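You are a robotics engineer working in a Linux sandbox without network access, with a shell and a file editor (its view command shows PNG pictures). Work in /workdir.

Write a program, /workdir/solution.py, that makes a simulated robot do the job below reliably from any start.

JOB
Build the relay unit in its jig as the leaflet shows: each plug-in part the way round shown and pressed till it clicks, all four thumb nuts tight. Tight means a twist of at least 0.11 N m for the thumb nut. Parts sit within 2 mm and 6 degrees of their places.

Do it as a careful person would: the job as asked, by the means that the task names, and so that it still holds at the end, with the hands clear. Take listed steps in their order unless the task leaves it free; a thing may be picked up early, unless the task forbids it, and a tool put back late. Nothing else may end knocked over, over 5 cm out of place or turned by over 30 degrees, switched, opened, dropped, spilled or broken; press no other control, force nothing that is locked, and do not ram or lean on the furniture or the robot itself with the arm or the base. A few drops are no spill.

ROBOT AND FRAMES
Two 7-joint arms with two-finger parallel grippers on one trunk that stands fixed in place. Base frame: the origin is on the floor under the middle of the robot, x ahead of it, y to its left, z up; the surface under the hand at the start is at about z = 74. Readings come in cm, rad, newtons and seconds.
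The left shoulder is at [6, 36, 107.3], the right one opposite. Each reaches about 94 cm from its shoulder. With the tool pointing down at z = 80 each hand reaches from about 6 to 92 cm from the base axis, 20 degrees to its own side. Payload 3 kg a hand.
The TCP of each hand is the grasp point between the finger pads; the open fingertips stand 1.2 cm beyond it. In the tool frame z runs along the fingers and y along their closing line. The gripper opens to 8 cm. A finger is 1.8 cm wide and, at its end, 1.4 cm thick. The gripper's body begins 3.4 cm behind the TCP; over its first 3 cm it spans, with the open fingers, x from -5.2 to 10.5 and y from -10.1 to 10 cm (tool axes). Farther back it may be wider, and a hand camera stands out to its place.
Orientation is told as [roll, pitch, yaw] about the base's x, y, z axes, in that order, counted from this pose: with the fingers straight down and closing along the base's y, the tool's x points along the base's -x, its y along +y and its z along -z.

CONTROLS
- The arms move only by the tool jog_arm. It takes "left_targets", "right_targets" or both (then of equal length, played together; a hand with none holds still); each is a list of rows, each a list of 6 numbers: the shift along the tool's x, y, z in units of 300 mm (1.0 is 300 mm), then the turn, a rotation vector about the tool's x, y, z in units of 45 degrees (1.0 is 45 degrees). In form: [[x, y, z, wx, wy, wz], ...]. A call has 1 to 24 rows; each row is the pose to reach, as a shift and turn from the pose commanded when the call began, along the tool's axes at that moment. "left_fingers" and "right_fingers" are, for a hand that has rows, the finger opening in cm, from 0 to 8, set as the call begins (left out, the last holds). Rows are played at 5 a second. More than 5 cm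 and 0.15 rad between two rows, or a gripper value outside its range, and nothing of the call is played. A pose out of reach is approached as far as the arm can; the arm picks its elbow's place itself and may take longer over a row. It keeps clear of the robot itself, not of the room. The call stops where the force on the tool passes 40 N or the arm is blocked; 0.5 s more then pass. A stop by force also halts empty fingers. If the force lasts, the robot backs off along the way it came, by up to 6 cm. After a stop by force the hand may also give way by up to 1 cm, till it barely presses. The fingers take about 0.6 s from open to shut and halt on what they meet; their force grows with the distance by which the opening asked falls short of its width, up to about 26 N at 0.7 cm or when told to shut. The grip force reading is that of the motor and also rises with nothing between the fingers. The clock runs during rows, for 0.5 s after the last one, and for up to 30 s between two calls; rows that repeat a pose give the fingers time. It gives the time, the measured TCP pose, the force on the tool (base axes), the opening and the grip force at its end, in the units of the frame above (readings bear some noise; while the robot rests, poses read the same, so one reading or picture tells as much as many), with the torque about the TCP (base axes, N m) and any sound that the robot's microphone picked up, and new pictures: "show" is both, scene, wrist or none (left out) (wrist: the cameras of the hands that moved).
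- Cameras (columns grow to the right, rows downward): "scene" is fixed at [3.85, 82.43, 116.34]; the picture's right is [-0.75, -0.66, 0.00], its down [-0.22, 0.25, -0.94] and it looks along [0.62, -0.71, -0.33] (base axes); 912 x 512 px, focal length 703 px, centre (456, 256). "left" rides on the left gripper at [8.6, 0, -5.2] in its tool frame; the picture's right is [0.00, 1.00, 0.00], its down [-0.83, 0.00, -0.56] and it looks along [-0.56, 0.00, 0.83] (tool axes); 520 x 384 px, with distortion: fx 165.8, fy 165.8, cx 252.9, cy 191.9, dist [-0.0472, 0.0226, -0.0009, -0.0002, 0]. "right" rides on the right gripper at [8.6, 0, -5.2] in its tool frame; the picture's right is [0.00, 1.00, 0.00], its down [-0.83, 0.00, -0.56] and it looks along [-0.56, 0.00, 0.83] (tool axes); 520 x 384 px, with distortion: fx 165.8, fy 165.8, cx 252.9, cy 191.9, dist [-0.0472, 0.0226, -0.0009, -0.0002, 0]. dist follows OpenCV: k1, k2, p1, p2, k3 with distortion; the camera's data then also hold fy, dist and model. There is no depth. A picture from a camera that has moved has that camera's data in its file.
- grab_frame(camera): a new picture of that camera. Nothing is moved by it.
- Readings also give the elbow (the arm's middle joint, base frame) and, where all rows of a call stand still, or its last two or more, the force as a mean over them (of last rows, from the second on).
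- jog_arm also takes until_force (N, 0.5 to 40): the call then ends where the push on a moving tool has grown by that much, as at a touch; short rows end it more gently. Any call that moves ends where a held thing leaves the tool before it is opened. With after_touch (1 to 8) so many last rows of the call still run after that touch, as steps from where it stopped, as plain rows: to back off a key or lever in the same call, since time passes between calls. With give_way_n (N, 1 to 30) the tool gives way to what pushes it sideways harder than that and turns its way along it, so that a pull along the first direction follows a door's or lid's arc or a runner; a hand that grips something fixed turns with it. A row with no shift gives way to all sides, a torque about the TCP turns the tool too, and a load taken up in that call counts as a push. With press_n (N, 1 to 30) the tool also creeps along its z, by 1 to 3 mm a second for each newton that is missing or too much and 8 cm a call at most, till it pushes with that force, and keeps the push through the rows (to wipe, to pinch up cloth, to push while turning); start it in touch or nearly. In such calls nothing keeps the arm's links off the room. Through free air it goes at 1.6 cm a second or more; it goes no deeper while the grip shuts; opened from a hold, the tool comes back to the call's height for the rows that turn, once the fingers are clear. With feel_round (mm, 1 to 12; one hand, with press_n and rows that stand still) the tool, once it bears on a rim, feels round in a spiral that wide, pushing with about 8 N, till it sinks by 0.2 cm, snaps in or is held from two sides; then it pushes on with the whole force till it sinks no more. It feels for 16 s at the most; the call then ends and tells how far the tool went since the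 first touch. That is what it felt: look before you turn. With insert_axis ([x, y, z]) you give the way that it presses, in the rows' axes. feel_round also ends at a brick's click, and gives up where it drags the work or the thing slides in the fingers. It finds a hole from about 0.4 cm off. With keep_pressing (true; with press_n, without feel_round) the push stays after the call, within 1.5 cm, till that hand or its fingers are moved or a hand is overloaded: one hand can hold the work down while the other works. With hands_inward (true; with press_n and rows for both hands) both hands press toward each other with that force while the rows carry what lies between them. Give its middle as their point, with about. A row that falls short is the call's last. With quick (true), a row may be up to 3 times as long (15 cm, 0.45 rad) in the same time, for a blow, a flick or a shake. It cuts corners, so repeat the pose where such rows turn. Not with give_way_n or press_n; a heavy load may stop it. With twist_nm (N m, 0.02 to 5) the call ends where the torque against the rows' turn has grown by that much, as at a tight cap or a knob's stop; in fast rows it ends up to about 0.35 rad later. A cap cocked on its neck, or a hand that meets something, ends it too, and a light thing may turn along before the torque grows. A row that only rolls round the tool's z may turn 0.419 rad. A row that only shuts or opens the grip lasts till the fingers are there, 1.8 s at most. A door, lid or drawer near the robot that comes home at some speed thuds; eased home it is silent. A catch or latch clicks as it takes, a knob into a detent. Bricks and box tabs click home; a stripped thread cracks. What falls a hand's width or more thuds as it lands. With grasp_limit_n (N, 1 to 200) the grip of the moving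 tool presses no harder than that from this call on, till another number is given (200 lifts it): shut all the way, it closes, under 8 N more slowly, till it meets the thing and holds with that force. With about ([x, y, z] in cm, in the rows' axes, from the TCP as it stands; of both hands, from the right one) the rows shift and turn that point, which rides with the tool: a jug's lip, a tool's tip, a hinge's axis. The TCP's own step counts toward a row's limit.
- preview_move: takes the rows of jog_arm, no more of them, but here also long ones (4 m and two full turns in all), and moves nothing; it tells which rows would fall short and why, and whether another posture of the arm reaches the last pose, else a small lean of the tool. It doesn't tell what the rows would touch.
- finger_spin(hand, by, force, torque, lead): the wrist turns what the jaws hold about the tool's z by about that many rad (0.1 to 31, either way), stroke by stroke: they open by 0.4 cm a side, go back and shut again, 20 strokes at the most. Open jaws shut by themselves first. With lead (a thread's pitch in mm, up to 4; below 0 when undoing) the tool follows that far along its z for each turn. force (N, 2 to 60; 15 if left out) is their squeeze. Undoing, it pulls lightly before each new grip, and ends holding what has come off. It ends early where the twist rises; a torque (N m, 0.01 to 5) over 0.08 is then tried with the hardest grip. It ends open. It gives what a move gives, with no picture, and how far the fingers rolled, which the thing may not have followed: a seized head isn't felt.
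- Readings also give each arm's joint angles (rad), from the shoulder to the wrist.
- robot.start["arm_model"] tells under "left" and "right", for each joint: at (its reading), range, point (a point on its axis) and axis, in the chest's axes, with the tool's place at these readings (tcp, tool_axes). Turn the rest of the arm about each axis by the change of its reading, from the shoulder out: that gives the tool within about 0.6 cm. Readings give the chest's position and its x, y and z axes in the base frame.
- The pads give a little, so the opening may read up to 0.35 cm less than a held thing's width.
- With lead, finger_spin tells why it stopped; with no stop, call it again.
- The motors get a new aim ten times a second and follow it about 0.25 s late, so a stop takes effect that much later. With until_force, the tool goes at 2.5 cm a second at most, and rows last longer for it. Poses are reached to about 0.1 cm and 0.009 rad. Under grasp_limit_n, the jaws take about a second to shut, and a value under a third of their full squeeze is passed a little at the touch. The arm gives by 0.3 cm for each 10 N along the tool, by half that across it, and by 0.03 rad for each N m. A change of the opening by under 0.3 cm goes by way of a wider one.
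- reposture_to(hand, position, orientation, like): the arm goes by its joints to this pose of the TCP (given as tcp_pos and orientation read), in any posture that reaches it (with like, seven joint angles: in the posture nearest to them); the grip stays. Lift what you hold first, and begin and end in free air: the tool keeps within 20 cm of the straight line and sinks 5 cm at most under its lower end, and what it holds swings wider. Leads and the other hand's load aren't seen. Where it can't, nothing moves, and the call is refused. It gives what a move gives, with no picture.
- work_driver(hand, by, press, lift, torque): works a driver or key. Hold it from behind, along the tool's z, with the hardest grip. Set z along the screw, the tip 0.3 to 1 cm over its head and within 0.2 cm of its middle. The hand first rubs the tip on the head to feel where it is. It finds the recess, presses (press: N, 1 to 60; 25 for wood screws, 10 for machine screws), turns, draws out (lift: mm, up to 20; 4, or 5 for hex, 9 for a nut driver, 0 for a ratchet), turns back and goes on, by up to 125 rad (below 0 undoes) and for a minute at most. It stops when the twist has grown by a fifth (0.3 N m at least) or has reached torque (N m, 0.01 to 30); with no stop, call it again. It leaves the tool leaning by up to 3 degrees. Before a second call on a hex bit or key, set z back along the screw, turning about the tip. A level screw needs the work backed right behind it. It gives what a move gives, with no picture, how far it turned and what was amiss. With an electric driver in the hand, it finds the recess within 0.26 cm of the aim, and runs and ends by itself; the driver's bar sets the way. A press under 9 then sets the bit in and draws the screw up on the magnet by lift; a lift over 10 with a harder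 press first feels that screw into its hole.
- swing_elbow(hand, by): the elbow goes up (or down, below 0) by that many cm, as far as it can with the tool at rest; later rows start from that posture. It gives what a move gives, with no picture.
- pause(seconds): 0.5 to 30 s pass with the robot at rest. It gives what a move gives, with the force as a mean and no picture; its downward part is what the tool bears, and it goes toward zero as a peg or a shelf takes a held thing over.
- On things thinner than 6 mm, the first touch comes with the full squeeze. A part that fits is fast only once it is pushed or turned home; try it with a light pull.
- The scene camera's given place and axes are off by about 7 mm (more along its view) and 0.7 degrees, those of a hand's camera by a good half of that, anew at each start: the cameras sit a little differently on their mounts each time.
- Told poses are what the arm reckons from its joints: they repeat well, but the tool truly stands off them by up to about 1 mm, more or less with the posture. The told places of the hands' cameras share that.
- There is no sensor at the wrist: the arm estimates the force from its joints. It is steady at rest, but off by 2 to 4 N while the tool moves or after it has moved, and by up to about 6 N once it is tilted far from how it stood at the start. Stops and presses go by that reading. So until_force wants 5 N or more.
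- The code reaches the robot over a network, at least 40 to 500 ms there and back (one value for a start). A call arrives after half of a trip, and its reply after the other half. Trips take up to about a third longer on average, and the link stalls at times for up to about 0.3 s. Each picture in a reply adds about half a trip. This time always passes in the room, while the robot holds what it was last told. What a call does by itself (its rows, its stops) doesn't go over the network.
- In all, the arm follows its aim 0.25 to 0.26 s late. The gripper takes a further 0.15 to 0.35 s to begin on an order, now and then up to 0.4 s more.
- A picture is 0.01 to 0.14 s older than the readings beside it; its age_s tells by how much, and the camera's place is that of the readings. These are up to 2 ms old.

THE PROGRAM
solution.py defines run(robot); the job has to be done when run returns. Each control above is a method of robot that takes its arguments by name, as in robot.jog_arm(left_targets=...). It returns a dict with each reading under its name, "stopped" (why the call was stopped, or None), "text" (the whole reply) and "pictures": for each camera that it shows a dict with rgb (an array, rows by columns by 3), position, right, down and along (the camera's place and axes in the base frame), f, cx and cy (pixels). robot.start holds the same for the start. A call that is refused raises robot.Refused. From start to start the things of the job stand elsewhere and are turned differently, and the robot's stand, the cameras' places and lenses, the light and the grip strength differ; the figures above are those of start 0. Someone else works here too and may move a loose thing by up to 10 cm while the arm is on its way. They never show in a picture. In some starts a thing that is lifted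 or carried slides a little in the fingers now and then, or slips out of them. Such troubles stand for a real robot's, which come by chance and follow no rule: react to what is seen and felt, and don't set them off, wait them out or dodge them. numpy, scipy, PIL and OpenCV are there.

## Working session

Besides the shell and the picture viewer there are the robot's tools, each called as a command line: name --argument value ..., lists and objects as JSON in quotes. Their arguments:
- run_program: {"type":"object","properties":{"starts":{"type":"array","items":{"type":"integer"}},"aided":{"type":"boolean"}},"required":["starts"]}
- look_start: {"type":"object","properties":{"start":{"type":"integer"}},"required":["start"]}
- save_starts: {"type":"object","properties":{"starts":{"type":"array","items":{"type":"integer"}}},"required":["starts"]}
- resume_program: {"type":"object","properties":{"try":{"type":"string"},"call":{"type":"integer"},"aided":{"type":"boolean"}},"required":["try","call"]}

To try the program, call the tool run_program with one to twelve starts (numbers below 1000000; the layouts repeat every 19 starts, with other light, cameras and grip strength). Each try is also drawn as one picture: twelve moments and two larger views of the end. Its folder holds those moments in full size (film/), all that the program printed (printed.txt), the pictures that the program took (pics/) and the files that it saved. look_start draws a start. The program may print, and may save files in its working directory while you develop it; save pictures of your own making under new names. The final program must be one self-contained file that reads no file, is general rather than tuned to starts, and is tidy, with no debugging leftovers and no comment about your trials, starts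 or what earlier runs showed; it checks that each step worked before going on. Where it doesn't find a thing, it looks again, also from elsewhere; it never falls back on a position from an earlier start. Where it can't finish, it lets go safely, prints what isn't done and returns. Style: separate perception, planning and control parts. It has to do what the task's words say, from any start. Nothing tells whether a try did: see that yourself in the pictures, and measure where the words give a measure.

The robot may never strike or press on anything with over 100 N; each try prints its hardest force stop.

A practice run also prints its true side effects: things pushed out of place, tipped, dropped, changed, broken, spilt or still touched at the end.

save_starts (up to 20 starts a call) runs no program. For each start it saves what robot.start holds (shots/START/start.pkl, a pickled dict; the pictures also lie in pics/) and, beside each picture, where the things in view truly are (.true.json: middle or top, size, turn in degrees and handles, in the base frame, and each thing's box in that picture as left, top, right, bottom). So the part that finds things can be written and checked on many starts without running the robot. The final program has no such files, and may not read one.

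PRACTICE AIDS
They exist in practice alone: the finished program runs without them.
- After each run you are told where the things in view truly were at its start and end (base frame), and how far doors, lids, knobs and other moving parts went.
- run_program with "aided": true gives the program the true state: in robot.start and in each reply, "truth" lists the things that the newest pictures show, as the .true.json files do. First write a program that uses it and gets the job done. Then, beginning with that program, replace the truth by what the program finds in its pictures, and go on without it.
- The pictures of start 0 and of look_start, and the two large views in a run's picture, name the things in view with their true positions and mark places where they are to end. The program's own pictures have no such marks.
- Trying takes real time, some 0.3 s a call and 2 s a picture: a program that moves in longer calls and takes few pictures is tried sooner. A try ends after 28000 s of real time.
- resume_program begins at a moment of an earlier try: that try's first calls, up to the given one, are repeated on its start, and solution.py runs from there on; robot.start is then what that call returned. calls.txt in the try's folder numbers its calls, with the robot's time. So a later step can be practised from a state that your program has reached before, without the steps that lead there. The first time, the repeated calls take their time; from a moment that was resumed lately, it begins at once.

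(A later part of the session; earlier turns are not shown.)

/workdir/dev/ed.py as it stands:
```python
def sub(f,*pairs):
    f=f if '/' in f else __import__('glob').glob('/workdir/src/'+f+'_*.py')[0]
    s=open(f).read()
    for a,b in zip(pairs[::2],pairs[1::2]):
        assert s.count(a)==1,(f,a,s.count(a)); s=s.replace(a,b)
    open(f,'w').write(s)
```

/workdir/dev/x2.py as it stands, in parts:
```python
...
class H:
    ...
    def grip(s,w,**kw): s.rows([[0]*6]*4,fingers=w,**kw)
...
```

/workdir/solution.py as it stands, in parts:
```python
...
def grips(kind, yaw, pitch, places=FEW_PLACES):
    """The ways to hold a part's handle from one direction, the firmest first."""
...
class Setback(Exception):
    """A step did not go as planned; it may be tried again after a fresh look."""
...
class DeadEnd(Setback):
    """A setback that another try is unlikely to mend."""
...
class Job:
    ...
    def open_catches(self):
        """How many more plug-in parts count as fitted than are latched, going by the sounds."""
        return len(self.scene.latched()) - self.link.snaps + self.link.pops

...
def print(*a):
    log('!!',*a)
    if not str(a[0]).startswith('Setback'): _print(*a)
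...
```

```bash
cd /workdir && python3 - <<'EOF'
import sys; sys.path.insert(0,'dev')
from ed import sub
sub('i',"raise Setback(f'the {kind.name} does not go into its seat')","raise DeadEnd(f'the {kind.name} does not go into its seat')")
sub('j',"        if self.open_catches():\n","        if self.open_catches() > 0:\n",
"""CLOSER_SHOTS = [(x, y, 19, yaw, 25) for x, ys, yaw in (
    (4, (-28, -14, 0, 12), 70), (18, (26, 12, -4, -20, -32), -20), (32, (-28, -12, 4, 20), 60), (46, (24, 6, -12, -28), 0))
    for y in ys]""",
"""CLOSER_SHOTS = [(x, y, 19, yaw, 25)
                for x, ys, yaw in ((4, (-28, -14, 0, 12), 70), (18, (26, 12, -4, -20, -32), -20),
                                   (32, (-28, -12, 4, 20), 60), (46, (24, 6, -12, -28), 0))
                for y in ys]""")
EOF
cat src/*.py > solution.py; awk 'length>120{print FILENAME": "FNR}' src/*.py; python3 -m pyflakes solution.py 2>&1 | head; python3 -c "import solution; print('ok')"; wc solution.py
```

```text
src/g_grips.py: 223
python3.13: No module named pyflakes
ok
  2372  14028 119329 solution.py
```

```bash
cd /workdir && cat src/g_grips.py
```

```text
FINGERTIP, RELEASE_SLACK = 1.2, 0.4
# Fingers that let go spring this much wider for a moment, and can knock a part out of its catch.
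RELEASE_SWING = 1.5
# Places of the fingertips on a handle: how deep they reach, and how far beside its middle.
FEW_PLACES = tuple(itertools.product((1.5, 1.2, 0.9, 0.75, 0.6, 0.4), (0, -0.4, 0.4, -0.8, 0.8, -1.2, 1.2)))
ALL_PLACES = tuple(itertools.product(np.arange(30, -16, -1) / 20, np.arange(-8, 9) / 5))
MOST_MISHAPS = 3
NOWHERE = np.inf, None, None
PAD_POINTS = np.array([(x, 0, 0.33 + z) for x in spread(0.8, 0.2) for z in spread(0.87, 0.1)])


@dataclass(eq=False)
class Grip:
    """A way to hold a part: the tool's pose in the part's frame, and how deep the fingers reach."""
    tool: np.ndarray
    width: float
    depth: float
    cost: float
    is_square: bool = True


@dataclass
class Transfer:
    """A plan to take a part to its seat or, with no seat, to a spot where it is easier to grip."""
    side: str
    part: Part
    grip: Grip
    goal: np.ndarray
    cost: float
    seat: tuple = None


def grip_yaws(kind):
    return range(0, 360, 15 if kind.is_round else 90)


@functools.lru_cache(None)
def grips(kind, yaw, pitch, places=FEW_PLACES):
    """The ways to hold a part's handle from one direction, the firmest first."""
    if kind.is_round and yaw:
        return [replace(grip, tool=turn(Z, yaw) @ grip.tool) for grip in grips(kind, 0, pitch, places)]
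    half = kind.handle.half[[1, 0, 2] if yaw % 180 == 90 else [0, 1, 2]]
    handle, facing, result = shift(*kind.handle.centre) @ turn(Z, yaw), turn(Y, pitch) @ DOWN, []
    surface = (half / np.maximum(abs(facing[:3, 2]), 1e-6)).min()
    for depth, aside in places:
        local = facing @ shift(aside, 0, depth - surface - FINGERTIP)
        pad = abs(carry(local, PAD_POINTS))
        contact = np.mean((pad < half).all(1) * (4 * (pad[:, 0] < 0.2) if kind.is_round else 1))
        off_axis = aside and (kind.is_plate or kind.is_round and abs(np.cos(np.radians(pitch))) > 0.8)
        if contact > 0.06 and depth <= 2 * surface + 0.01 and not off_axis:
            result.append(Grip(handle @ local, 2 * half[1], max(depth, 0.4), 0.8 / contact + abs(aside)))
    if kind.is_plate:
        plate = Bulk([(Shape([solid for solid in kind.shape.solids if solid is not kind.handle], 50), shift())])
        result = [grip for grip in result if finger_bulk(round(grip.width + 1.4, 1)).gap(grip.tool, plate) > 0.18]
    return sorted(result, key=lambda grip: grip.cost)


def rough_grips(part, reach):
    """Grips of any sort, also askew or off centre, that can fetch a part from a tight or far place."""
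    kind, cell = part.kind, 0.2
    body = Bulk([(Shape([kind.handle], 50) if kind.is_plate else kind.shape, shift())])
    points = np.array(list(itertools.product(*(np.linspace(low, high, int((high - low) / 0.14) + 2)
                                               for low, high in zip(body.low, body.high)))))
    points = carry(part.pose, points[body.distances(points).min(0) < 0.01])
    square = heading(min(part.pose[:3, 2::-1].T, key=lambda axis: round(abs(axis[2]), 1)))
    for yaw, pitch in itertools.product(range(0, 360, 15), range(-56, 57, 8)):
        frame = shift(*points.mean(0)) @ turn(Z, square + yaw) @ turn(Y, pitch) @ DOWN
        local = carry(inverse(frame), points)
        places = itertools.product((1.5, 1.1, 0.8, 0.55), (0, -0.6, 0.6, -1.2, 1.2, -1.8, 1.8))
        for depth, aside in places if reach.posture(frame @ shift(z=-2)).is_feasible() else ():
            tip = local[:, 2].min() + depth
            band = local[(abs(local[:, 0] - aside) < 0.95) & (local[:, 2] < tip)]
            contact = len(np.unique(np.floor(band[:, ::2] / cell) @ (1, 100))) * cell ** 2 / 3.5
            for sweep in () if contact < 0.18 else (0,) if aside else (0, -1, 1, -2, 2):
                low, high = band[:, 1].min(), band[:, 1].max()
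                tool = frame @ shift(aside, (low + high) / 2 + sweep, tip - FINGERTIP)
                cost = 0.8 / contact + abs(aside) + 2 * abs(sweep) + abs(pitch) / 15 + abs(wrapped(4 * yaw)) / 40
                if high - low + 2 * abs(sweep) < 7.5:
                    yield Grip(inverse(part.pose) @ tool, high - low + 2 * abs(sweep), depth, cost, False)


def clears_level(tool, opening, level):
    """Whether the whole hand stays above a level."""
    return ((HAND_BULK.points @ tool[2, :3]).min() + tool[2, 3] > level + 0.4
            and (finger_bulk(round(opening, 1)).points @ tool[2, :3]).min() + tool[2, 3] > level + 0.12)


def on_level(kind, place):
    """The pose, turned like place, in which a part touches the level z = 0 over the origin."""
    rotation = pose(place[:3, :3])
    x, y, _ = carry(rotation, kind.shape.middle)
    return shift(-x, -y, -Bulk([(kind.shape, rotation)]).low[2]) @ rotation


@functools.lru_cache(None)
def turning_grips(kind, upwards):
    """The grips that can turn a part that lies with this axis upwards a quarter towards upright.

    The hand leans one way to take the part and the other way to set it down. Each grip comes with
    the part's pose at the set-down; a nut, too flat for the whole quarter, tips the rest by itself.
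    """
    on_head, result = upwards[2] < 0, []
    yaws = [yaw for yaw in grip_yaws(kind) if abs(turn(Z, yaw)[:3, 1] @ upwards) < 0.1 and yaw % 30 == 0]
    for yaw, sign in itertools.product(yaws, SIDES):
        def tilted(degrees):
            return on_level(kind, turn(Y, -sign * (degrees + 90 * on_head)) @ turn(Z, -yaw))

        lying, options = tilted(90), []
        for short, pitch in itertools.product((0, 8, 16) if kind is THUMB_NUT else (0,), range(30, 61, 3)):
            rest = tilted(short)
            workable = (grip for grip in grips(kind, yaw, sign * (pitch + 90 * on_head), ALL_PLACES)
                        if all(clears_level(place @ grip.tool, grip.width, 0) for place in (lying, rest)))
            options += [(replace(grip, cost=grip.cost + short / 8 + abs(pitch - 45) / 20), rest)
                        for grip in itertools.islice(workable, int(lying[2, :3] @ upwards > 0.9))]
        result += sorted(options, key=lambda option: option[0].cost)[:3]
    return [(grip, rest) for grip, rest in result if all(grip.cost < other.cost + 3 for other, _ in result)]


def lift_for(scene, part):
    """How far to lift a part when it is taken; one among the studs has to come right off them."""
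    low = Bulk([part.placed]).low[2]
    is_over_jig = (abs(carry(inverse(scene.jig), part.middle)[:2]) < JIG.high[:2]).all()
    return max(scene.jig[2, 3] + STUD_HEIGHT + 0.7 - low, 2) if is_over_jig else 3.5


def remembering(function):
    """Keeps a function's results for the poses, its first argument, that it has been asked about."""
    results = {}

    def remembered(place, *more):
        key = (*place.round(3).ravel(), *more)
        if key not in results:
            results[key] = function(place, *more)
        return results[key]
    return remembered


class GripJudge:
    """Tells how awkward poses of one hand are among the things; inf where it lacks room or reach."""

    def __init__(self, reach, scene, *without, is_choosy=False):
        self.reach, self.scene, self.clearance = reach, scene, Clearance(reach, scene.things(*without))
        self.latched, self.knock_cost = [Bulk([part.placed]) for part in scene.latched()], np.inf if is_choosy else 6

    def arm_cost(self, tool, slack=0.0):
        room = np.inf
        for each in (tool, tool @ shift(z=-3.5), shift(z=4) @ tool):
            room = min(room, self.clearance.of_arm(each, 1.2))
            if room < 0.25 - slack:
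                return np.inf
        near = 2 + lean(tool @ DOWN) / 5, 25
        mishaps = sum(weight for side, place, weight in self.scene.mishaps
                      if side == self.reach.side and np.less(separation(place, tool), near).all())
        strain = 2 * ramp(room, 1.2, 0.25) + self.reach.posture(tool).strain
        return strain + 3 * mishaps if mishaps < MOST_MISHAPS else np.inf

    def finger_room(self, tool, opening):
        if clears_level(tool, opening, self.scene.bench[2, 3] - 0.25) and self.reach.posture(tool).is_feasible():
            return min(self.clearance.of_fingers(tool @ shift(z=-back), opening, 0.6) for back in (0, 1.5))
        return -1.0

    def opening_for(self, tool, width):
        """The widest handy opening with which to come down round a part."""
        enough = min(self.finger_room(tool, width + 0.5) - 0.03, 0.25)
        slack = next((each for each in (1.4, 0.9) if self.finger_room(tool, width + each) > enough), 0.5)
        return min(width + slack, 8.0)

    def pick_cost(self, tool, width, slack=0.0):
        room = self.finger_room(tool, width + 0.5)
        cost = self.arm_cost(tool, slack) + ramp(room, 0.35, 0.1) if room > 0.1 - slack else np.inf
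        return cost + ramp(self.opening_for(tool, width) - width, 1.4, 0.5) if np.isfinite(cost) else cost

    def put_cost(self, tool, width, slack=0.0):
        room = self.finger_room(tool, width + RELEASE_SLACK)
        if room <= 0.08 - slack:
            return np.inf
        sprung = finger_bulk(round(width + RELEASE_SWING, 1))
        knocks = sum(self.knock_cost for bulk in self.latched if sprung.gap(tool, bulk, 0.1) < 0.05)
        return self.arm_cost(tool, slack) + ramp(room, 0.4, 0.1) + knocks


class TransferPlanner:
    """Works out how to take one part, and bring it to a seat or set it down somewhere else.

    A choosy planner seats it only with the hand about upright, and with no finger close to a latched part.
    """

    def __init__(self, reaches, scene, part, ignore=(), is_choosy=False):
        self.scene, self.part, self.kind, self.is_choosy = scene, part, part.kind, is_choosy
        self.judges = [GripJudge(reach, scene, part, *ignore, is_choosy=is_choosy) for reach in reaches]
        self.seat_cost, self.onward_cost = remembering(self.seat_cost), remembering(self.onward_cost)

    def cheapest(self, choices, destination, limit, patience=6):
        """The best of each arm's first workable choices; each is a grip and more to find its destination."""
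        best = None
        for judge in self.judges:
            workable, far_side = 0, ramp(-judge.reach.sign * self.part.middle[1], -10, 30)
            for grip, *more in sorted(choices(judge), key=lambda choice: choice[0].cost):
                if grip.cost + far_side >= limit or workable >= (patience if best else 5 * patience):
                    break
                cost = grip.cost + far_side + judge.pick_cost(self.part.pose @ grip.tool, grip.width)
                workable += np.isfinite(cost)
                extra, goal, seat = destination(judge, grip, *more) if cost < limit else NOWHERE
                if cost + extra < limit and self.has_way(judge, grip, goal, seat):
                    best = Transfer(judge.reach.side, self.part, grip, goal, cost + extra, seat)
                    limit = best.cost - 0.05
        return best

    def has_way(self, judge, grip, goal, seat):
        """Whether the arm can carry the part to its goal."""
        ends = [shift(z=rise) @ place @ grip.tool for rise, place in (
            (lift_for(self.scene, self.part), self.part.pose), (2.5 + self.kind.entry * bool(seat), goal))]
        load = Bulk([(self.kind.shape, inverse(grip.tool))])
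        return any(judge.clearance.routes(*ends, grip.width, load, self.scene.clutter_top))

    def seat_grips(self):
        most_lean = 0 if self.kind is THUMB_NUT else 40 if self.kind.is_plate else 10 if self.is_choosy else 20
        return sorted((replace(grip, cost=grip.cost + abs(pitch) / 5)
                       for pitch in range(-most_lean, most_lean + 1, 10) for yaw in grip_yaws(self.kind)
                       for grip in grips(self.kind, yaw, pitch) if grip.cost < (2.6 if pitch or grip.depth < 1 else 3.4)),
                      key=lambda grip: grip.cost)

    def seat_cost(self, tool, judge, width):
        passed = ([tool @ turn(Z, roll) for roll in (-60, 60)] if self.kind is THUMB_NUT
                  else [shift(z=self.kind.entry) @ tool])
        cost = judge.put_cost(tool, width)
        return cost + sum(map(judge.arm_cost, passed)) / 2 if np.isfinite(cost) else cost

    def best_seat(self, judge, grip):
        spins = range(0, 360, 15 if self.kind.is_round else 180 if self.kind.symmetries else 360)
        goals = [(self.scene.jig @ shift(*seat) @ turn(Z, spin), seat)
                 for seat in self.scene.open_seats(self.kind) for spin in spins]
        return min(((self.seat_cost(goal @ grip.tool, judge, grip.width), goal, seat) for goal, seat in goals),
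                   key=lambda option: option[0])

    def seating_holds(self):
        """For each arm and each heading of the hand, the best grip with which it gets the part into a seat."""
        holds = {}
        for grip, judge in itertools.product(self.seat_grips, self.judges):
            key = judge, round(heading(grip.tool[:3, 1])) % 360
            if key[1] % 90 == 0 and key not in holds and np.isfinite(self.best_seat(judge, grip)[0]):
                holds[key] = judge, grip
        return list(holds.values())

    def turning_holds(self, judge, place):
        return [(grip, rest) for grip, rest in turning_grips(self.kind, upward_axis(place))
                if judge.reach.posture(place @ grip.tool).is_easy]

    def onward_cost(self, place):
        """How awkward it is to take the part from a pose for the next step towards its seat."""
        holds = self.seating_holds if lean(place) < 45 else [
            (judge, grip) for judge in self.judges for grip, _ in self.turning_holds(judge, place)]
        holds = sorted(holds, key=lambda hold: hold[0].reach.posture(place @ hold[1].tool).strain)
        costs = (judge.pick_cost(place @ grip.tool, grip.width) for judge, grip in holds)
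        return next(filter(np.isfinite, costs), np.inf)

    def free_spots(self):
        """Points on the bench in front of the jig that have room for the part, and how unhandy each is."""
        radius = self.kind.shape.radius
        places = np.array([(x, y, 0) for x in range(-39, 43, 3) for y in range(-31, -11, 3)], float)
        places = places[places[:, 1] - radius > BENCH_FRONT]
        spots = carry(self.scene.bench, places)
        room = Bulk(self.scene.things(self.part)[1:]).distances(spots + 0.3 * Z).min(0) - radius
        costs = length(places - (0, -19, 0)) / 12 + np.maximum(3 - room, 0)
        return [(spots[k], costs[k] - costs.min()) for k in np.argsort(costs) if room[k] > 0.3]

    def set_down(self, judge, grip, rest, for_good=False):
        """A free pose on the bench for the part, turned like rest but for its heading, and what it costs.

        Unless it is left there for good, the next step towards its seat must be possible from there.
        """
        rest, best, tried = turn(Z, -heading((rest @ grip.tool)[:3, 1])) @ rest, NOWHERE, 0
        for (spot, cost), yaw in itertools.product(self.free_spots, range(0, 360, 30)):
            if cost > best[0] - 0.2 or tried > (250 if best is NOWHERE else 25):
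                break
            goal = shift(*spot) @ turn(Z, yaw) @ rest
            posture = judge.reach.posture(goal @ grip.tool)
            if posture.is_easy and cost + posture.strain < best[0] - 0.2:
                cost += 0 if for_good else self.onward_cost(
                    shift(*spot) @ on_level(self.kind, usual_twin(self.kind, levelled(goal))))
                tried += np.isfinite(cost)
                cost += judge.put_cost(goal @ grip.tool, grip.width) if cost < best[0] else 0
                best = (cost, goal, None) if cost < best[0] else best
        return best

    def to_seat(self, limit):
        """The best transfer straight to an open seat, if one costs less than the limit."""
        choices = [(grip,) for grip in self.seat_grips if lean(self.part.pose) < 50]
        return self.cheapest(lambda judge: choices, self.best_seat, limit, len(choices))

    def to_upright(self, limit, for_good=False):
        """The best transfer that stands the part upright in the open; one on its head is laid on its side."""
        kind, place = self.kind, self.part.pose

        def choices(judge):
            if upward_axis(place)[2] < 1:
                yield from self.turning_holds(judge, place)
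            for yaw, pitch in itertools.product(grip_yaws(kind), range(-54, 55, 6)) if lean(place) < 60 else ():
                facing = place @ turn(Z, yaw) @ turn(Y, pitch)
                cost = (lean(facing) + abs(pitch)) / 30 + 6 * abs(facing[2, 1])
                yield from ((replace(grip, cost=grip.cost + cost), upright) for grip in grips(kind, yaw, pitch)
                            if lean(facing) < 62 and clears_level(upright @ grip.tool, grip.width, 0))

        upright = on_level(kind, shift())
        return self.cheapest(choices, functools.partial(self.set_down, for_good=for_good), limit)

    def to_open(self, limit, for_good=False):
        """The best transfer that lays the part in the open, on the side that it lies on."""
        rest = on_level(self.kind, levelled(self.part.pose))

        def choices(judge):
            return [(grip, rest) for grip in rough_grips(self.part, judge.reach)
                    if clears_level(rest @ grip.tool, grip.width, 0)]

        return self.cheapest(choices, functools.partial(self.set_down, for_good=for_good), limit)


ONWARD = TransferPlanner.to_seat, TransferPlanner.to_upright, TransferPlanner.to_open
ASIDE = [functools.partial(method, for_good=True) for method in ONWARD[1:]]


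def in_the_way(scene, part, place):
    """The loose parts that a part would meet between a pose and 6 cm above it."""
    bulk = Bulk([(part.kind.shape, shift())])
    return [other for other in scene.loose() if other is not part and length(other.middle - place[:3, 3]) < 24
            and any(bulk.gap(shift(z=rise) @ place, Bulk([other.placed]), 0.5) < -0.03
                    for rise in np.arange(0.5, 6, 0.35))]


def plan_transfer(scene, reaches, parts):
    """The next move towards fitting one of these loose parts, or None. It may move another part aside."""
    def first_possible(movers, methods, ignore=(), is_choosy=False):
        planners = [TransferPlanner(reaches, scene, part, ignore, is_choosy) for part in movers]
        for method in methods:
            best = None
            for planner in planners:
                if method not in ONWARD[1:] or planner.seating_holds:
                    best = method(planner, best.cost if best else np.inf) or best
            if best:
                return best
        return None

    transfer = first_possible(parts, ONWARD, is_choosy=True) or first_possible(parts, ONWARD)
    if transfer:
        blocking = [other for place in (transfer.part.pose, transfer.goal)
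                    for other in in_the_way(scene, transfer.part, place)]
        return first_possible(blocking, ASIDE) or transfer
    if not parts:
        return None
    places = [*(part.middle for part in parts), *carry(scene.jig, scene.open_seats(parts[0].kind))]
    near = {other: Bulk([other.placed]).distances(places).min() for other in scene.loose()}
    blocking = [other for other in sorted(near, key=near.get, reverse=True) if near[other] < 13]
    if not first_possible(parts, ONWARD, blocking):
        return None
    for other in list(blocking):
        if first_possible(parts, ONWARD, [each for each in blocking if each is not other]):
            blocking.remove(other)
    return first_possible(blocking, ASIDE)
```

```bash
cd /workdir && python3 - <<'EOF'
import sys; sys.path.insert(0,'dev')
from ed import sub
sub('g',"""                       for grip in grips(self.kind, yaw, pitch) if grip.cost < (2.6 if pitch or grip.depth < 1 else 3.4)),
""","""                       for grip in grips(self.kind, yaw, pitch)
                       if grip.cost < (2.6 if pitch or grip.depth < 1 else 3.4)),
""")
EOF
cat src/*.py > solution.py
cat > dev/unused.py <<'EOF'
import ast,re,collections
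s=open('/workdir/solution.py').read(); t=ast.parse(s)
names=set()
for n in ast.walk(t):
    if isinstance(n,(ast.FunctionDef,ast.ClassDef)): names.add(n.name)
for n in t.body:
    if isinstance(n,ast.Assign):
        for x in ast.walk(n.targets[0]):
            if isinstance(x,ast.Name): names.add(x.id)
    if isinstance(n,(ast.Import,ast.ImportFrom)):
        for a in n.names: names.add(a.asname or a.name)
for n in ast.walk(t):
    if isinstance(n,ast.Attribute) and isinstance(n.ctx,ast.Store): names.add(n.attr)
c=collections.Counter(re.findall(r'\w+',s))
print([n for n in names if c[n]<2])
EOF
python3 dev/unused.py; grep -n "#" solution.py | grep -v "====" | cut -c1-150; cp -r src backup/src_final1; cp solution.py backup/solution_final1.py
```

```text
['__post_init__']
18:# Geometry
255:# Catalogue. Each thing's frame has the axes of the leaflet's view from above: x to the right,
256:# y to the back. The origin lies under a small part's foot, and on the top face of a plate.
359:# What is fixed to the bench around the jig, told from the point of the bench top under the jig.
387:# The hand, in the tool frame.
409:# Perception
729:                # Against a dark tray, only what is darker still counts.
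1134:# Planning
1295:# Fingers that let go spring this much wider for a moment, and can knock a part out of its catch.
1297:# Places of the fingertips on a handle: how deep they reach, and how far beside its middle.
1659:# Control
2188:# The job
2195:# For the right hand, and mirrored for the left: point on the bench, distance, yaw and pitch of the tool.
```

run_program --starts '[52,53,54,55,56,57,58,59]'

```text
start 52: the program ran to its end; ended at 1552 s after 523 calls; force stops 0; side effects: none; picture: runs/029_start52/film.png
truly, at the start (base frame, cm): main board middle [77.1, 30.4, 76.5], turned -105.0 degrees; long spacer middle [73.4, -9.6, 76.0], turned 53.0 degrees; long spacer middle [49.3, -2.7, 76.0], turned 164.0 degrees; long spacer middle [42.8, -35.7, 76.0], turned -175.0 degrees; long spacer middle [42.1, -9.6, 76.0], turned -41.0 degrees; guard cover middle [67.1, -27.7, 76.0], turned 96.0 degrees; plug-in relay middle [65.6, 20.0, 75.7], turned 108.0 degrees; plug-in relay middle [53.4, 39.8, 75.5], turned 77.0 degrees; plug-in relay middle [61.9, 42.0, 75.5], turned 33.0 degrees; plug-in relay middle [45.8, 7.0, 75.5], turned 138.0 degrees; red fuse middle [41.0, 8.8, 75.3], turned 125.0 degrees; yellow fuse middle [74.3, 4.9, 75.3], turned -170.0 degrees; logic card middle [55.8, 22.6, 76.2], turned -90.0 degrees; power converter middle [37.6, -4.2, 75.3], turned 160.0 degrees; terminal plug middle [58.1, 32.3, 75.7], turned 95.0 degrees; terminal plug middle [34.5, 9.7, 75.2], turned -4.0 degrees
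truly, at the end (base frame, cm): main board middle [60.4, -1.1, 77.5], turned -90.0 degrees; long spacer middle [65.0, 6.1, 78.2], turned 119.0 degrees; long spacer middle [65.0, -8.1, 78.2], turned 138.0 degrees; long spacer middle [55.8, -8.9, 78.2], turned -132.0 degrees; long spacer middle [55.8, 6.8, 78.2], turned -86.0 degrees; guard cover middle [60.4, -1.1, 81.2], turned -90.0 degrees; plug-in relay middle [63.5, 3.4, 78.0], turned -90.0 degrees; plug-in relay middle [63.5, -5.6, 78.0], turned -90.0 degrees; plug-in relay middle [63.5, -2.6, 78.0], turned -90.0 degrees; plug-in relay middle [63.5, 0.4, 78.0], turned -90.0 degrees; red fuse middle [59.6, 2.6, 77.8], turned -90.0 degrees; yellow fuse middle [59.6, 5.3, 77.8], turned 90.0 degrees; logic card middle [59.6, -4.7, 78.2], turned -90.0 degrees; power converter middle [59.6, -7.6, 77.8], turned -90.0 degrees; terminal plug middle [56.0, -4.3, 77.7], turned -90.0 degrees; terminal plug middle [56.0, 2.1, 77.7], turned -90.0 degrees
The relay unit is built.

start 53: the program ran to its end; ended at 2078 s after 742 calls; force stops 0; side effects: none; picture: runs/029_start53/film.png
truly, at the start (base frame, cm): main board middle [80.4, 20.2, 76.4], turned -118.0 degrees; long spacer middle [41.4, -23.8, 76.0], turned -155.0 degrees; long spacer middle [70.9, -18.9, 76.0], turned -50.0 degrees; long spacer middle [33.7, -30.3, 76.0], turned -85.0 degrees; long spacer middle [45.2, -26.7, 76.0], turned -19.0 degrees; guard cover middle [65.8, -45.4, 75.6], turned -117.0 degrees; plug-in relay middle [58.1, 8.5, 74.6], turned 119.0 degrees; plug-in relay middle [64.5, 38.4, 75.5], turned -75.0 degrees; plug-in relay middle [75.8, 34.2, 75.5], turned 36.0 degrees; plug-in relay middle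 [33.0, 9.2, 75.5], turned -107.0 degrees; red fuse middle [73.2, -2.9, 75.3], turned 101.0 degrees; yellow fuse middle [47.0, -5.1, 75.3], turned 38.0 degrees; logic card middle [55.8, 17.6, 76.2], turned -90.0 degrees; power converter middle [50.2, 19.5, 75.8], turned -70.0 degrees; terminal plug middle [40.2, 1.3, 75.2], turned -119.0 degrees; terminal plug middle [38.8, -9.5, 75.2], turned 67.0 degrees
truly, at the end (base frame, cm): main board middle [60.4, -6.1, 77.5], turned -90.0 degrees; long spacer middle [64.9, -13.1, 78.2], turned -97.0 degrees; long spacer middle [55.7, -13.8, 78.2], turned 75.0 degrees; long spacer middle [55.7, 1.8, 78.2], turned -145.0 degrees; long spacer middle [64.9, 1.1, 78.2], turned 53.0 degrees; guard cover middle [60.4, -6.0, 81.2], turned -90.0 degrees; plug-in relay middle [63.5, -7.6, 78.0], turned -90.0 degrees; plug-in relay middle [63.5, -1.6, 78.0], turned -89.0 degrees; plug-in relay middle [63.5, -4.6, 78.0], turned -90.0 degrees; plug-in relay middle [63.5, -10.6, 78.0], turned -89.0 degrees; red fuse middle [59.6, -2.4, 77.8], turned 90.0 degrees; yellow fuse middle [59.6, 0.3, 77.8], turned 90.0 degrees; logic card middle [59.6, -9.7, 78.2], turned -89.0 degrees; power converter middle [59.6, -12.6, 77.8], turned -90.0 degrees; terminal plug middle [56.0, -2.9, 77.7], turned -90.0 degrees; terminal plug middle [56.0, -9.3, 77.7], turned -90.0 degrees
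Setback: the relay lies otherwise than it seemed.
Setback: stopped in row 15 (right hand): the held thing left the tool.
Setback: stopped in row 23 (right hand): the held thing left the tool.
Setback: the thumb nut did not get tight.
Setback: the thumb nut lies otherwise than it seemed.
The relay unit is built.

start 54: the program ran to its end; ended at 1622 s after 547 calls; force stops 0; side effects: none; picture: runs/029_start54/film.png
truly, at the start (base frame, cm): main board middle [79.4, 17.3, 76.5], turned -67.0 degrees; long spacer middle [64.6, -56.6, 76.0], turned 38.0 degrees; long spacer middle [44.9, -14.3, 76.0], turned -118.0 degrees; long spacer middle [60.2, -49.0, 76.0], turned 175.0 degrees; long spacer middle [50.1, -24.4, 76.0], turned 91.0 degrees; guard cover middle [68.6, -44.1, 75.9], turned 90.0 degrees; plug-in relay middle [47.7, 14.9, 76.0], turned 48.0 degrees; plug-in relay middle [72.9, -1.1, 75.5], turned -30.0 degrees; plug-in relay middle [48.0, 8.0, 76.0], turned -41.0 degrees; plug-in relay middle [38.4, -16.7, 75.5], turned -68.0 degrees; red fuse middle [60.3, 2.4, 75.6], turned -3.0 degrees; yellow fuse middle [66.3, 32.9, 75.3], turned -81.0 degrees; logic card middle [55.8, 12.6, 76.2], turned -90.0 degrees; power converter middle [46.1, -2.6, 75.3], turned -126.0 degrees; terminal plug middle [39.3, -7.0, 75.2], turned 16.0 degrees; terminal plug middle [33.0, 16.6, 75.2], turned 129.0 degrees
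truly, at the end (base frame, cm): main board middle [60.4, -11.0, 77.5], turned -90.0 degrees; long spacer middle [64.9, -3.9, 78.2], turned 123.0 degrees; long spacer middle [55.7, -18.9, 78.2], turned -129.0 degrees; long spacer middle [64.9, -18.1, 78.2], turned -38.0 degrees; long spacer middle [55.7, -3.1, 78.2], turned 82.0 degrees; guard cover middle [60.3, -11.0, 81.2], turned -90.0 degrees; plug-in relay middle [63.4, -15.5, 78.0], turned -90.0 degrees; plug-in relay middle [63.5, -12.5, 78.0], turned -90.0 degrees; plug-in relay middle [63.5, -9.5, 78.0], turned -90.0 degrees; plug-in relay middle [63.5, -6.5, 78.0], turned -90.0 degrees; red fuse middle [59.6, -7.3, 77.8], turned -90.0 degrees; yellow fuse middle [59.6, -4.6, 77.8], turned -90.0 degrees; logic card middle [59.5, -14.6, 78.2], turned -90.0 degrees; power converter middle [59.5, -17.5, 77.8], turned -90.0 degrees; terminal plug middle [56.0, -7.8, 77.7], turned -90.0 degrees; terminal plug middle [55.9, -14.2, 77.7], turned -90.0 degrees
Setback: the main board slipped out of the fingers.
The relay unit is built.

start 55: the program ran to its end; ended at 1559 s after 537 calls; force stops 0; side effects: none; picture: runs/029_start55/film.png
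truly, at the start (base frame, cm): main board middle [73.8, 25.0, 76.5], turned -90.0 degrees; long spacer middle [48.8, 4.4, 76.0], turned -140.0 degrees; long spacer middle [36.4, -13.6, 76.0], turned -28.0 degrees; long spacer middle [50.7, -33.1, 76.5], turned -47.0 degrees; long spacer middle [61.0, -38.7, 76.0], turned 40.0 degrees; guard cover middle [67.3, -26.1, 76.0], turned -88.0 degrees; plug-in relay middle [84.6, 26.2, 75.5], turned -51.0 degrees; plug-in relay middle [72.8, 6.8, 75.5], turned 146.0 degrees; plug-in relay middle [55.2, 12.9, 75.5], turned -4.0 degrees; plug-in relay middle [44.2, 10.6, 75.5], turned -154.0 degrees; red fuse middle [62.5, 35.6, 75.6], turned -8.0 degrees; yellow fuse middle [41.1, 16.4, 75.3], turned 8.0 degrees; logic card middle [55.8, 22.6, 76.2], turned -90.0 degrees; power converter middle [52.1, 41.3, 75.3], turned 123.0 degrees; terminal plug middle [43.9, -1.6, 75.2], turned -124.0 degrees; terminal plug middle [49.6, -2.1, 75.2], turned 73.0 degrees
truly, at the end (base frame, cm): main board middle [60.3, -1.1, 77.5], turned -90.0 degrees; long spacer middle [64.9, -8.1, 78.2], turned -82.0 degrees; long spacer middle [55.6, -8.8, 78.2], turned -57.0 degrees; long spacer middle [55.7, 6.8, 78.2], turned -57.0 degrees; long spacer middle [64.9, 6.1, 78.2], turned 135.0 degrees; guard cover middle [60.3, -1.0, 81.2], turned -90.0 degrees; plug-in relay middle [63.4, 3.4, 78.0], turned -90.0 degrees; plug-in relay middle [63.4, -2.6, 78.0], turned -90.0 degrees; plug-in relay middle [63.4, -5.6, 78.0], turned -90.0 degrees; plug-in relay middle [63.4, 0.4, 78.0], turned -90.0 degrees; red fuse middle [59.5, 2.6, 77.8], turned 90.0 degrees; yellow fuse middle [59.5, 5.3, 77.8], turned -90.0 degrees; logic card middle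 [59.5, -4.7, 78.2], turned -90.0 degrees; power converter middle [59.5, -7.6, 77.8], turned -90.0 degrees; terminal plug middle [55.9, 2.1, 77.7], turned -90.0 degrees; terminal plug middle [55.9, -4.3, 77.7], turned -90.0 degrees
The relay unit is built.

start 56: the program ran to its end; ended at 1575 s after 604 calls; force stops 0; side effects: none; picture: runs/029_start56/film.png
truly, at the start (base frame, cm): main board middle [67.4, 35.5, 75.8], turned -173.0 degrees; long spacer middle [76.8, -20.0, 76.0], turned 54.0 degrees; long spacer middle [80.5, -27.1, 76.0], turned 85.0 degrees; long spacer middle [50.4, -45.0, 76.0], turned -84.0 degrees; long spacer middle [47.1, -22.5, 76.0], turned 14.0 degrees; guard cover middle [71.3, -32.2, 76.0], turned -84.0 degrees; plug-in relay middle [41.8, 6.9, 75.5], turned 21.0 degrees; plug-in relay middle [46.6, 23.0, 75.5], turned 66.0 degrees; plug-in relay middle [77.2, 9.0, 75.5], turned 28.0 degrees; plug-in relay middle [52.2, -11.6, 75.5], turned 143.0 degrees; red fuse middle [56.4, 19.0, 75.8], turned 155.0 degrees; yellow fuse middle [51.7, 1.6, 75.3], turned -125.0 degrees; logic card middle [60.8, 17.6, 76.2], turned -90.0 degrees; power converter middle [49.4, -3.9, 75.3], turned -21.0 degrees; terminal plug middle [72.2, 18.7, 74.7], turned 116.0 degrees; terminal plug middle [52.6, 32.8, 74.7], turned -167.0 degrees
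truly, at the end (base frame, cm): main board middle [65.4, -6.0, 77.5], turned -90.0 degrees; long spacer middle [60.6, -13.7, 78.2], turned -131.0 degrees; long spacer middle [69.8, -13.1, 78.2], turned 52.0 degrees; long spacer middle [60.8, 1.9, 78.2], turned -92.0 degrees; guard cover middle [65.3, -5.9, 81.2], turned -91.0 degrees; plug-in relay middle [68.5, -4.5, 78.0], turned -90.0 degrees; plug-in relay middle [68.5, -10.5, 78.0], turned -90.0 degrees; plug-in relay middle [68.5, -7.5, 78.0], turned -90.0 degrees; plug-in relay middle [68.5, -1.5, 78.0], turned -90.0 degrees; red fuse middle [64.6, -2.3, 77.8], turned -91.0 degrees; yellow fuse middle [64.6, 0.4, 77.8], turned -90.0 degrees; logic card middle [64.6, -9.6, 78.2], turned -91.0 degrees; power converter middle [64.5, -12.5, 77.8], turned -91.0 degrees; terminal plug middle [61.0, -9.2, 77.7], turned -90.0 degrees; terminal plug middle [61.0, -2.8, 77.7], turned -90.0 degrees; thumb nut middle [60.7, 1.9, 81.1], turned 42.0 degrees
Setback: the terminal plug lies otherwise than it seemed.
The relay unit is built.

start 57: the program ran to its end; ended at 1898 s after 714 calls; force stops 0; side effects: none; picture: runs/029_start57/film.png
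truly, at the start (base frame, cm): main board middle [71.7, 46.1, 75.9], turned -9.0 degrees; long spacer middle [58.1, -6.8, 76.0], turned -133.0 degrees; long spacer middle [59.1, -1.9, 76.0], turned 0.0 degrees; long spacer middle [53.2, -7.8, 76.0], turned 153.0 degrees; long spacer middle [81.6, 4.4, 76.0], turned -126.0 degrees; guard cover middle [74.4, -41.0, 75.0], turned -154.0 degrees; plug-in relay middle [62.0, 22.0, 76.0], turned 102.0 degrees; plug-in relay middle [54.3, 4.6, 75.5], turned -113.0 degrees; plug-in relay middle [76.8, 32.2, 74.6], turned -31.0 degrees; plug-in relay middle [84.2, -7.6, 75.5], turned -31.0 degrees; red fuse middle [41.1, 25.0, 75.3], turned 19.0 degrees; yellow fuse middle [76.8, 17.0, 75.3], turned 147.0 degrees; logic card middle [65.8, 27.6, 76.2], turned -90.0 degrees; power converter middle [56.6, 16.7, 75.3], turned 7.0 degrees; terminal plug middle [50.5, 29.4, 75.2], turned -126.0 degrees; terminal plug middle [58.6, 9.3, 75.2], turned -12.0 degrees
truly, at the end (base frame, cm): main board middle [70.4, 3.9, 77.5], turned -90.0 degrees; long spacer middle [65.7, 11.7, 78.2], turned 136.0 degrees; long spacer middle [75.0, 11.1, 78.2], turned -81.0 degrees; long spacer middle [65.8, -3.8, 78.2], turned -7.0 degrees; long spacer middle [75.0, -3.2, 78.2], turned -178.0 degrees; guard cover middle [70.4, 4.0, 81.2], turned -90.0 degrees; plug-in relay middle [73.5, -0.6, 78.0], turned -90.0 degrees; plug-in relay middle [73.5, 5.4, 78.0], turned -90.0 degrees; plug-in relay middle [73.5, 2.4, 78.0], turned -91.0 degrees; plug-in relay middle [73.5, 8.4, 78.0], turned -90.0 degrees; red fuse middle [69.6, 7.6, 77.8], turned 90.0 degrees; yellow fuse middle [69.6, 10.3, 77.8], turned 90.0 degrees; logic card middle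 [69.6, 0.3, 78.2], turned -90.0 degrees; power converter middle [69.6, -2.6, 77.8], turned -90.0 degrees; terminal plug middle [66.0, 0.8, 77.7], turned -90.0 degrees; terminal plug middle [66.0, 7.2, 77.7], turned -90.0 degrees
Setback: the relay lies otherwise than it seemed.
Setback: stopped in row 12 (left hand): the held thing left the tool.
Setback: stopped in row 8 (left hand): the held thing left the tool.
The relay unit is built.

start 58: the program ran to its end; ended at 1734 s after 584 calls; force stops 0; side effects: none; picture: runs/029_start58/film.png
truly, at the start (base frame, cm): main board middle [73.8, 15.0, 76.5], turned -90.0 degrees; long spacer middle [74.0, 0.8, 76.0], turned -76.0 degrees; long spacer middle [56.1, 2.4, 76.0], turned 71.0 degrees; long spacer middle [33.7, -25.4, 76.0], turned -97.0 degrees; long spacer middle [70.9, -19.2, 76.0], turned -19.0 degrees; guard cover middle [68.0, -41.4, 76.0], turned 90.0 degrees; plug-in relay middle [40.3, -8.8, 75.5], turned 138.0 degrees; plug-in relay middle [49.2, -5.2, 75.5], turned -10.0 degrees; plug-in relay middle [36.4, 22.4, 75.5], turned 52.0 degrees; plug-in relay middle [72.5, -8.6, 75.5], turned -124.0 degrees; red fuse middle [32.6, 17.3, 75.3], turned 150.0 degrees; yellow fuse middle [70.3, 26.9, 75.3], turned -80.0 degrees; logic card middle [55.8, 12.6, 76.2], turned -90.0 degrees; power converter middle [89.5, 6.8, 75.3], turned -38.0 degrees; terminal plug middle [40.6, 18.3, 75.2], turned 82.0 degrees; terminal plug middle [63.2, 30.6, 75.2], turned -13.0 degrees
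truly, at the end (base frame, cm): main board middle [60.2, -11.0, 77.5], turned -90.0 degrees; long spacer middle [55.7, -18.8, 78.2], turned -87.0 degrees; long spacer middle [55.7, -3.1, 78.2], turned 36.0 degrees; long spacer middle [64.9, -18.1, 78.2], turned 39.0 degrees; long spacer middle [64.9, -3.9, 78.2], turned 42.0 degrees; guard cover middle [60.3, -10.9, 81.2], turned -90.0 degrees; plug-in relay middle [63.3, -12.5, 78.0], turned -89.0 degrees; plug-in relay middle [63.3, -6.5, 78.0], turned -90.0 degrees; plug-in relay middle [63.3, -15.5, 78.0], turned -90.0 degrees; plug-in relay middle [63.3, -9.5, 78.0], turned -90.0 degrees; red fuse middle [59.4, -7.3, 77.8], turned 90.0 degrees; yellow fuse middle [59.4, -4.6, 77.8], turned -90.0 degrees; logic card middle [59.4, -14.6, 78.2], turned -90.0 degrees; power converter middle [59.4, -17.5, 77.8], turned -90.0 degrees; terminal plug middle [55.8, -14.2, 77.7], turned -90.0 degrees; terminal plug middle [55.8, -7.8, 77.7], turned -90.0 degrees
Setback: the power converter lies otherwise than it seemed.
The relay unit is built.

start 59: the program ran to its end; ended at 1640 s after 592 calls; force stops 0; side effects: none; picture: runs/029_start59/film.png
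truly, at the start (base frame, cm): main board middle [69.5, 29.0, 75.5], turned -22.0 degrees; long spacer middle [56.2, -25.1, 76.0], turned 25.0 degrees; long spacer middle [37.2, -36.2, 76.0], turned 109.0 degrees; long spacer middle [77.1, -45.8, 76.0], turned -37.0 degrees; long spacer middle [41.9, -48.6, 76.0], turned 166.0 degrees; guard cover middle [66.4, -35.3, 76.0], turned -90.0 degrees; plug-in relay middle [36.7, 7.7, 75.5], turned -175.0 degrees; plug-in relay middle [42.6, 0.5, 75.5], turned -179.0 degrees; plug-in relay middle [71.1, -8.8, 75.5], turned 76.0 degrees; plug-in relay middle [81.3, 15.1, 75.5], turned 33.0 degrees; red fuse middle [35.4, 13.1, 75.3], turned -86.0 degrees; yellow fuse middle [51.6, -12.8, 75.3], turned 7.0 degrees; logic card middle [55.8, 12.6, 76.2], turned -90.0 degrees; power converter middle [42.0, -6.0, 75.3], turned 162.0 degrees; terminal plug middle [51.1, -2.6, 75.3], turned -152.0 degrees; terminal plug middle [37.2, 29.1, 75.2], turned -159.0 degrees
truly, at the end (base frame, cm): main board middle [60.3, -11.1, 77.5], turned -90.0 degrees; long spacer middle [64.9, -18.1, 78.2], turned 51.0 degrees; long spacer middle [55.7, -18.9, 78.2], turned 135.0 degrees; long spacer middle [64.9, -3.9, 78.2], turned -12.0 degrees; long spacer middle [55.7, -3.2, 78.2], turned 169.0 degrees; guard cover middle [60.3, -11.0, 81.2], turned -90.0 degrees; plug-in relay middle [63.4, -15.6, 78.0], turned -90.0 degrees; plug-in relay middle [63.4, -6.6, 78.0], turned -90.0 degrees; plug-in relay middle [63.4, -9.6, 78.0], turned -90.0 degrees; plug-in relay middle [63.4, -12.6, 78.0], turned -90.0 degrees; red fuse middle [59.5, -7.4, 77.8], turned -90.0 degrees; yellow fuse middle [59.5, -4.7, 77.8], turned 90.0 degrees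; logic card middle [59.5, -14.7, 78.2], turned -90.0 degrees; power converter middle [59.5, -17.6, 77.8], turned -91.0 degrees; terminal plug middle [55.9, -7.9, 77.7], turned -90.0 degrees; terminal plug middle [55.9, -14.3, 77.7], turned -90.0 degrees
Setback: the thumb nut is no longer where it was.
The relay unit is built.
```

View /workdir/runs/029_start53/film.png

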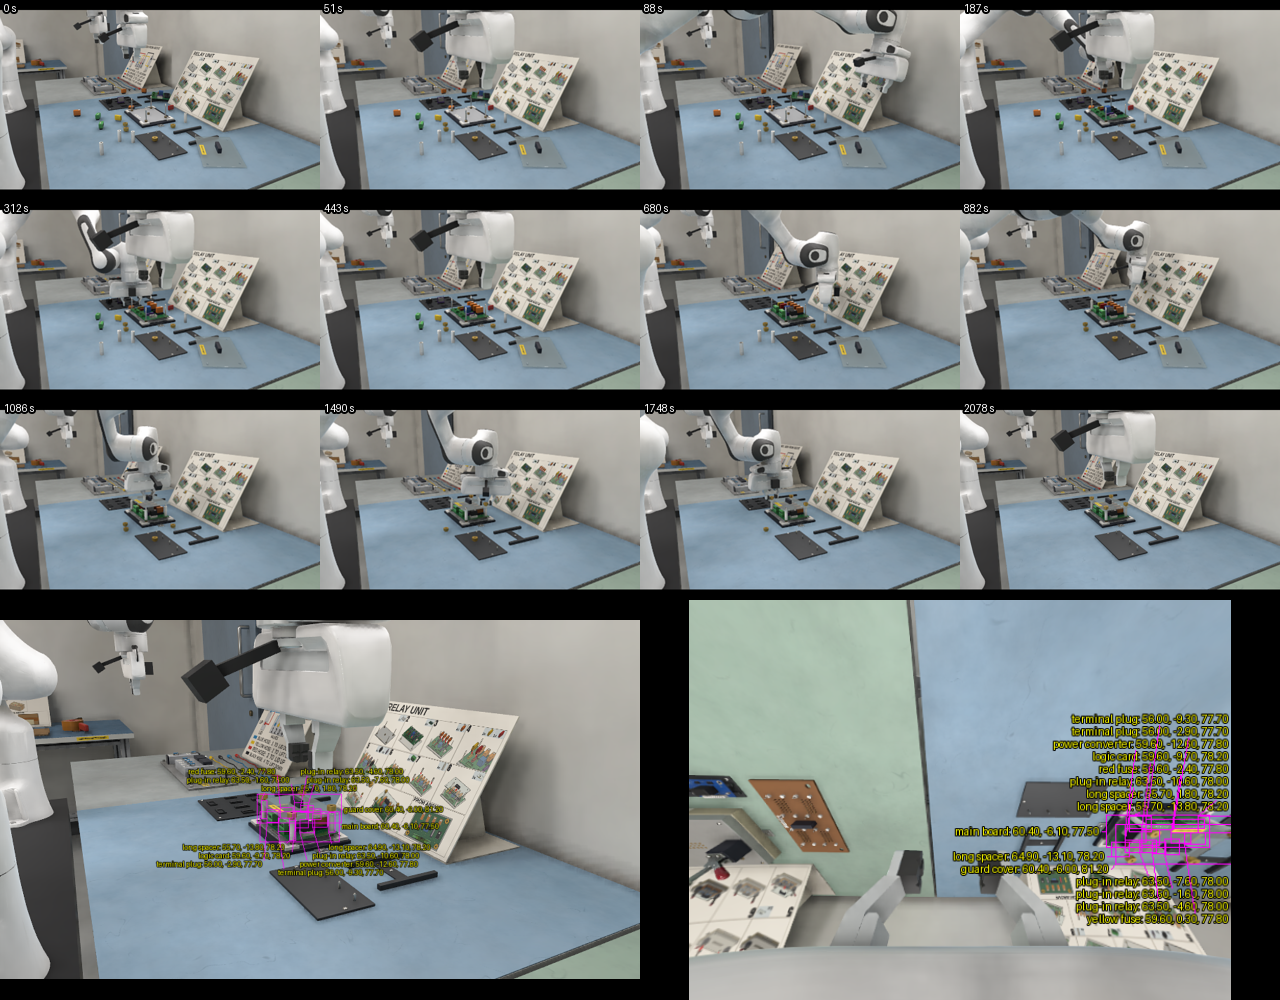

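```bash
cd /workdir; ls runs/029_start53; ls runs/029_start53/film runs/029_start53/pics | head -30; ls runs/029_start53/pics | wc -l; grep -n "spin\|twist" runs/029_start53/calls.txt | cut -c1-170 | head -60
```

```text
calls.txt
film
film.png
pics
printed.txt
solution.py
runs/029_start53/film:
00_0s.png
01_51s.png
02_88s.png
03_187s.png
04_312s.png
05_443s.png
06_680s.png
07_882s.png
08_1086s.png
09_1490s.png
10_1748s.png
11_2078s.png

runs/029_start53/pics:
000_left.json
000_left.png
000_right.json
000_right.png
000_scene.json
000_scene.png
004_left.json
004_left.png
008_left.json
008_left.png
012_left.json
012_left.png
017_left.json
017_left.png
021_left.json
306
596:596 1187.4 s finger_spin
597:597 1247.2 s finger_spin
598:598 1282.5 s finger_spin
624:624 1395.2 s finger_spin
625:625 1455.2 s finger_spin
626:626 1489.5 s finger_spin
636:636 1526.5 s finger_spin
646:646 1562.1 s finger_spin
672:672 1637.1 s finger_spin
698:698 1747.6 s finger_spin
699:699 1808.2 s finger_spin
700:700 1843.3 s finger_spin
726:726 1953.3 s finger_spin
727:727 2013.2 s finger_spin
728:728 2048.2 s finger_spin
```

```bash
cd /workdir && cat > dev/ends.py <<'EOF'
import sys,glob,cv2,numpy as np
tiles=[]
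for d in sorted(glob.glob(f'runs/{sys.argv[1]}*')):
    p=sorted(glob.glob(d+'/pics/*.png'),key=lambda s:int(s.split('/')[-1].split('_')[0]))[-1]
    a=cv2.imread(p)[:300]
    cv2.putText(a,d.split('_')[-1],(5,20),0,.7,(0,0,255),2)
    tiles.append(a)
while len(tiles)%3: tiles.append(tiles[0]*0)
cv2.imwrite('/tmp/a.png',np.vstack([np.hstack(tiles[i:i+3]) for i in range(0,len(tiles),3)]))
EOF
python3 dev/ends.py 029; python3 -c "
import cv2,glob
print(cv2.imread(sorted(glob.glob('/workdir/runs/029_start56/film/*'))[-1]).shape)"
```

```text
(400, 640, 3)
```

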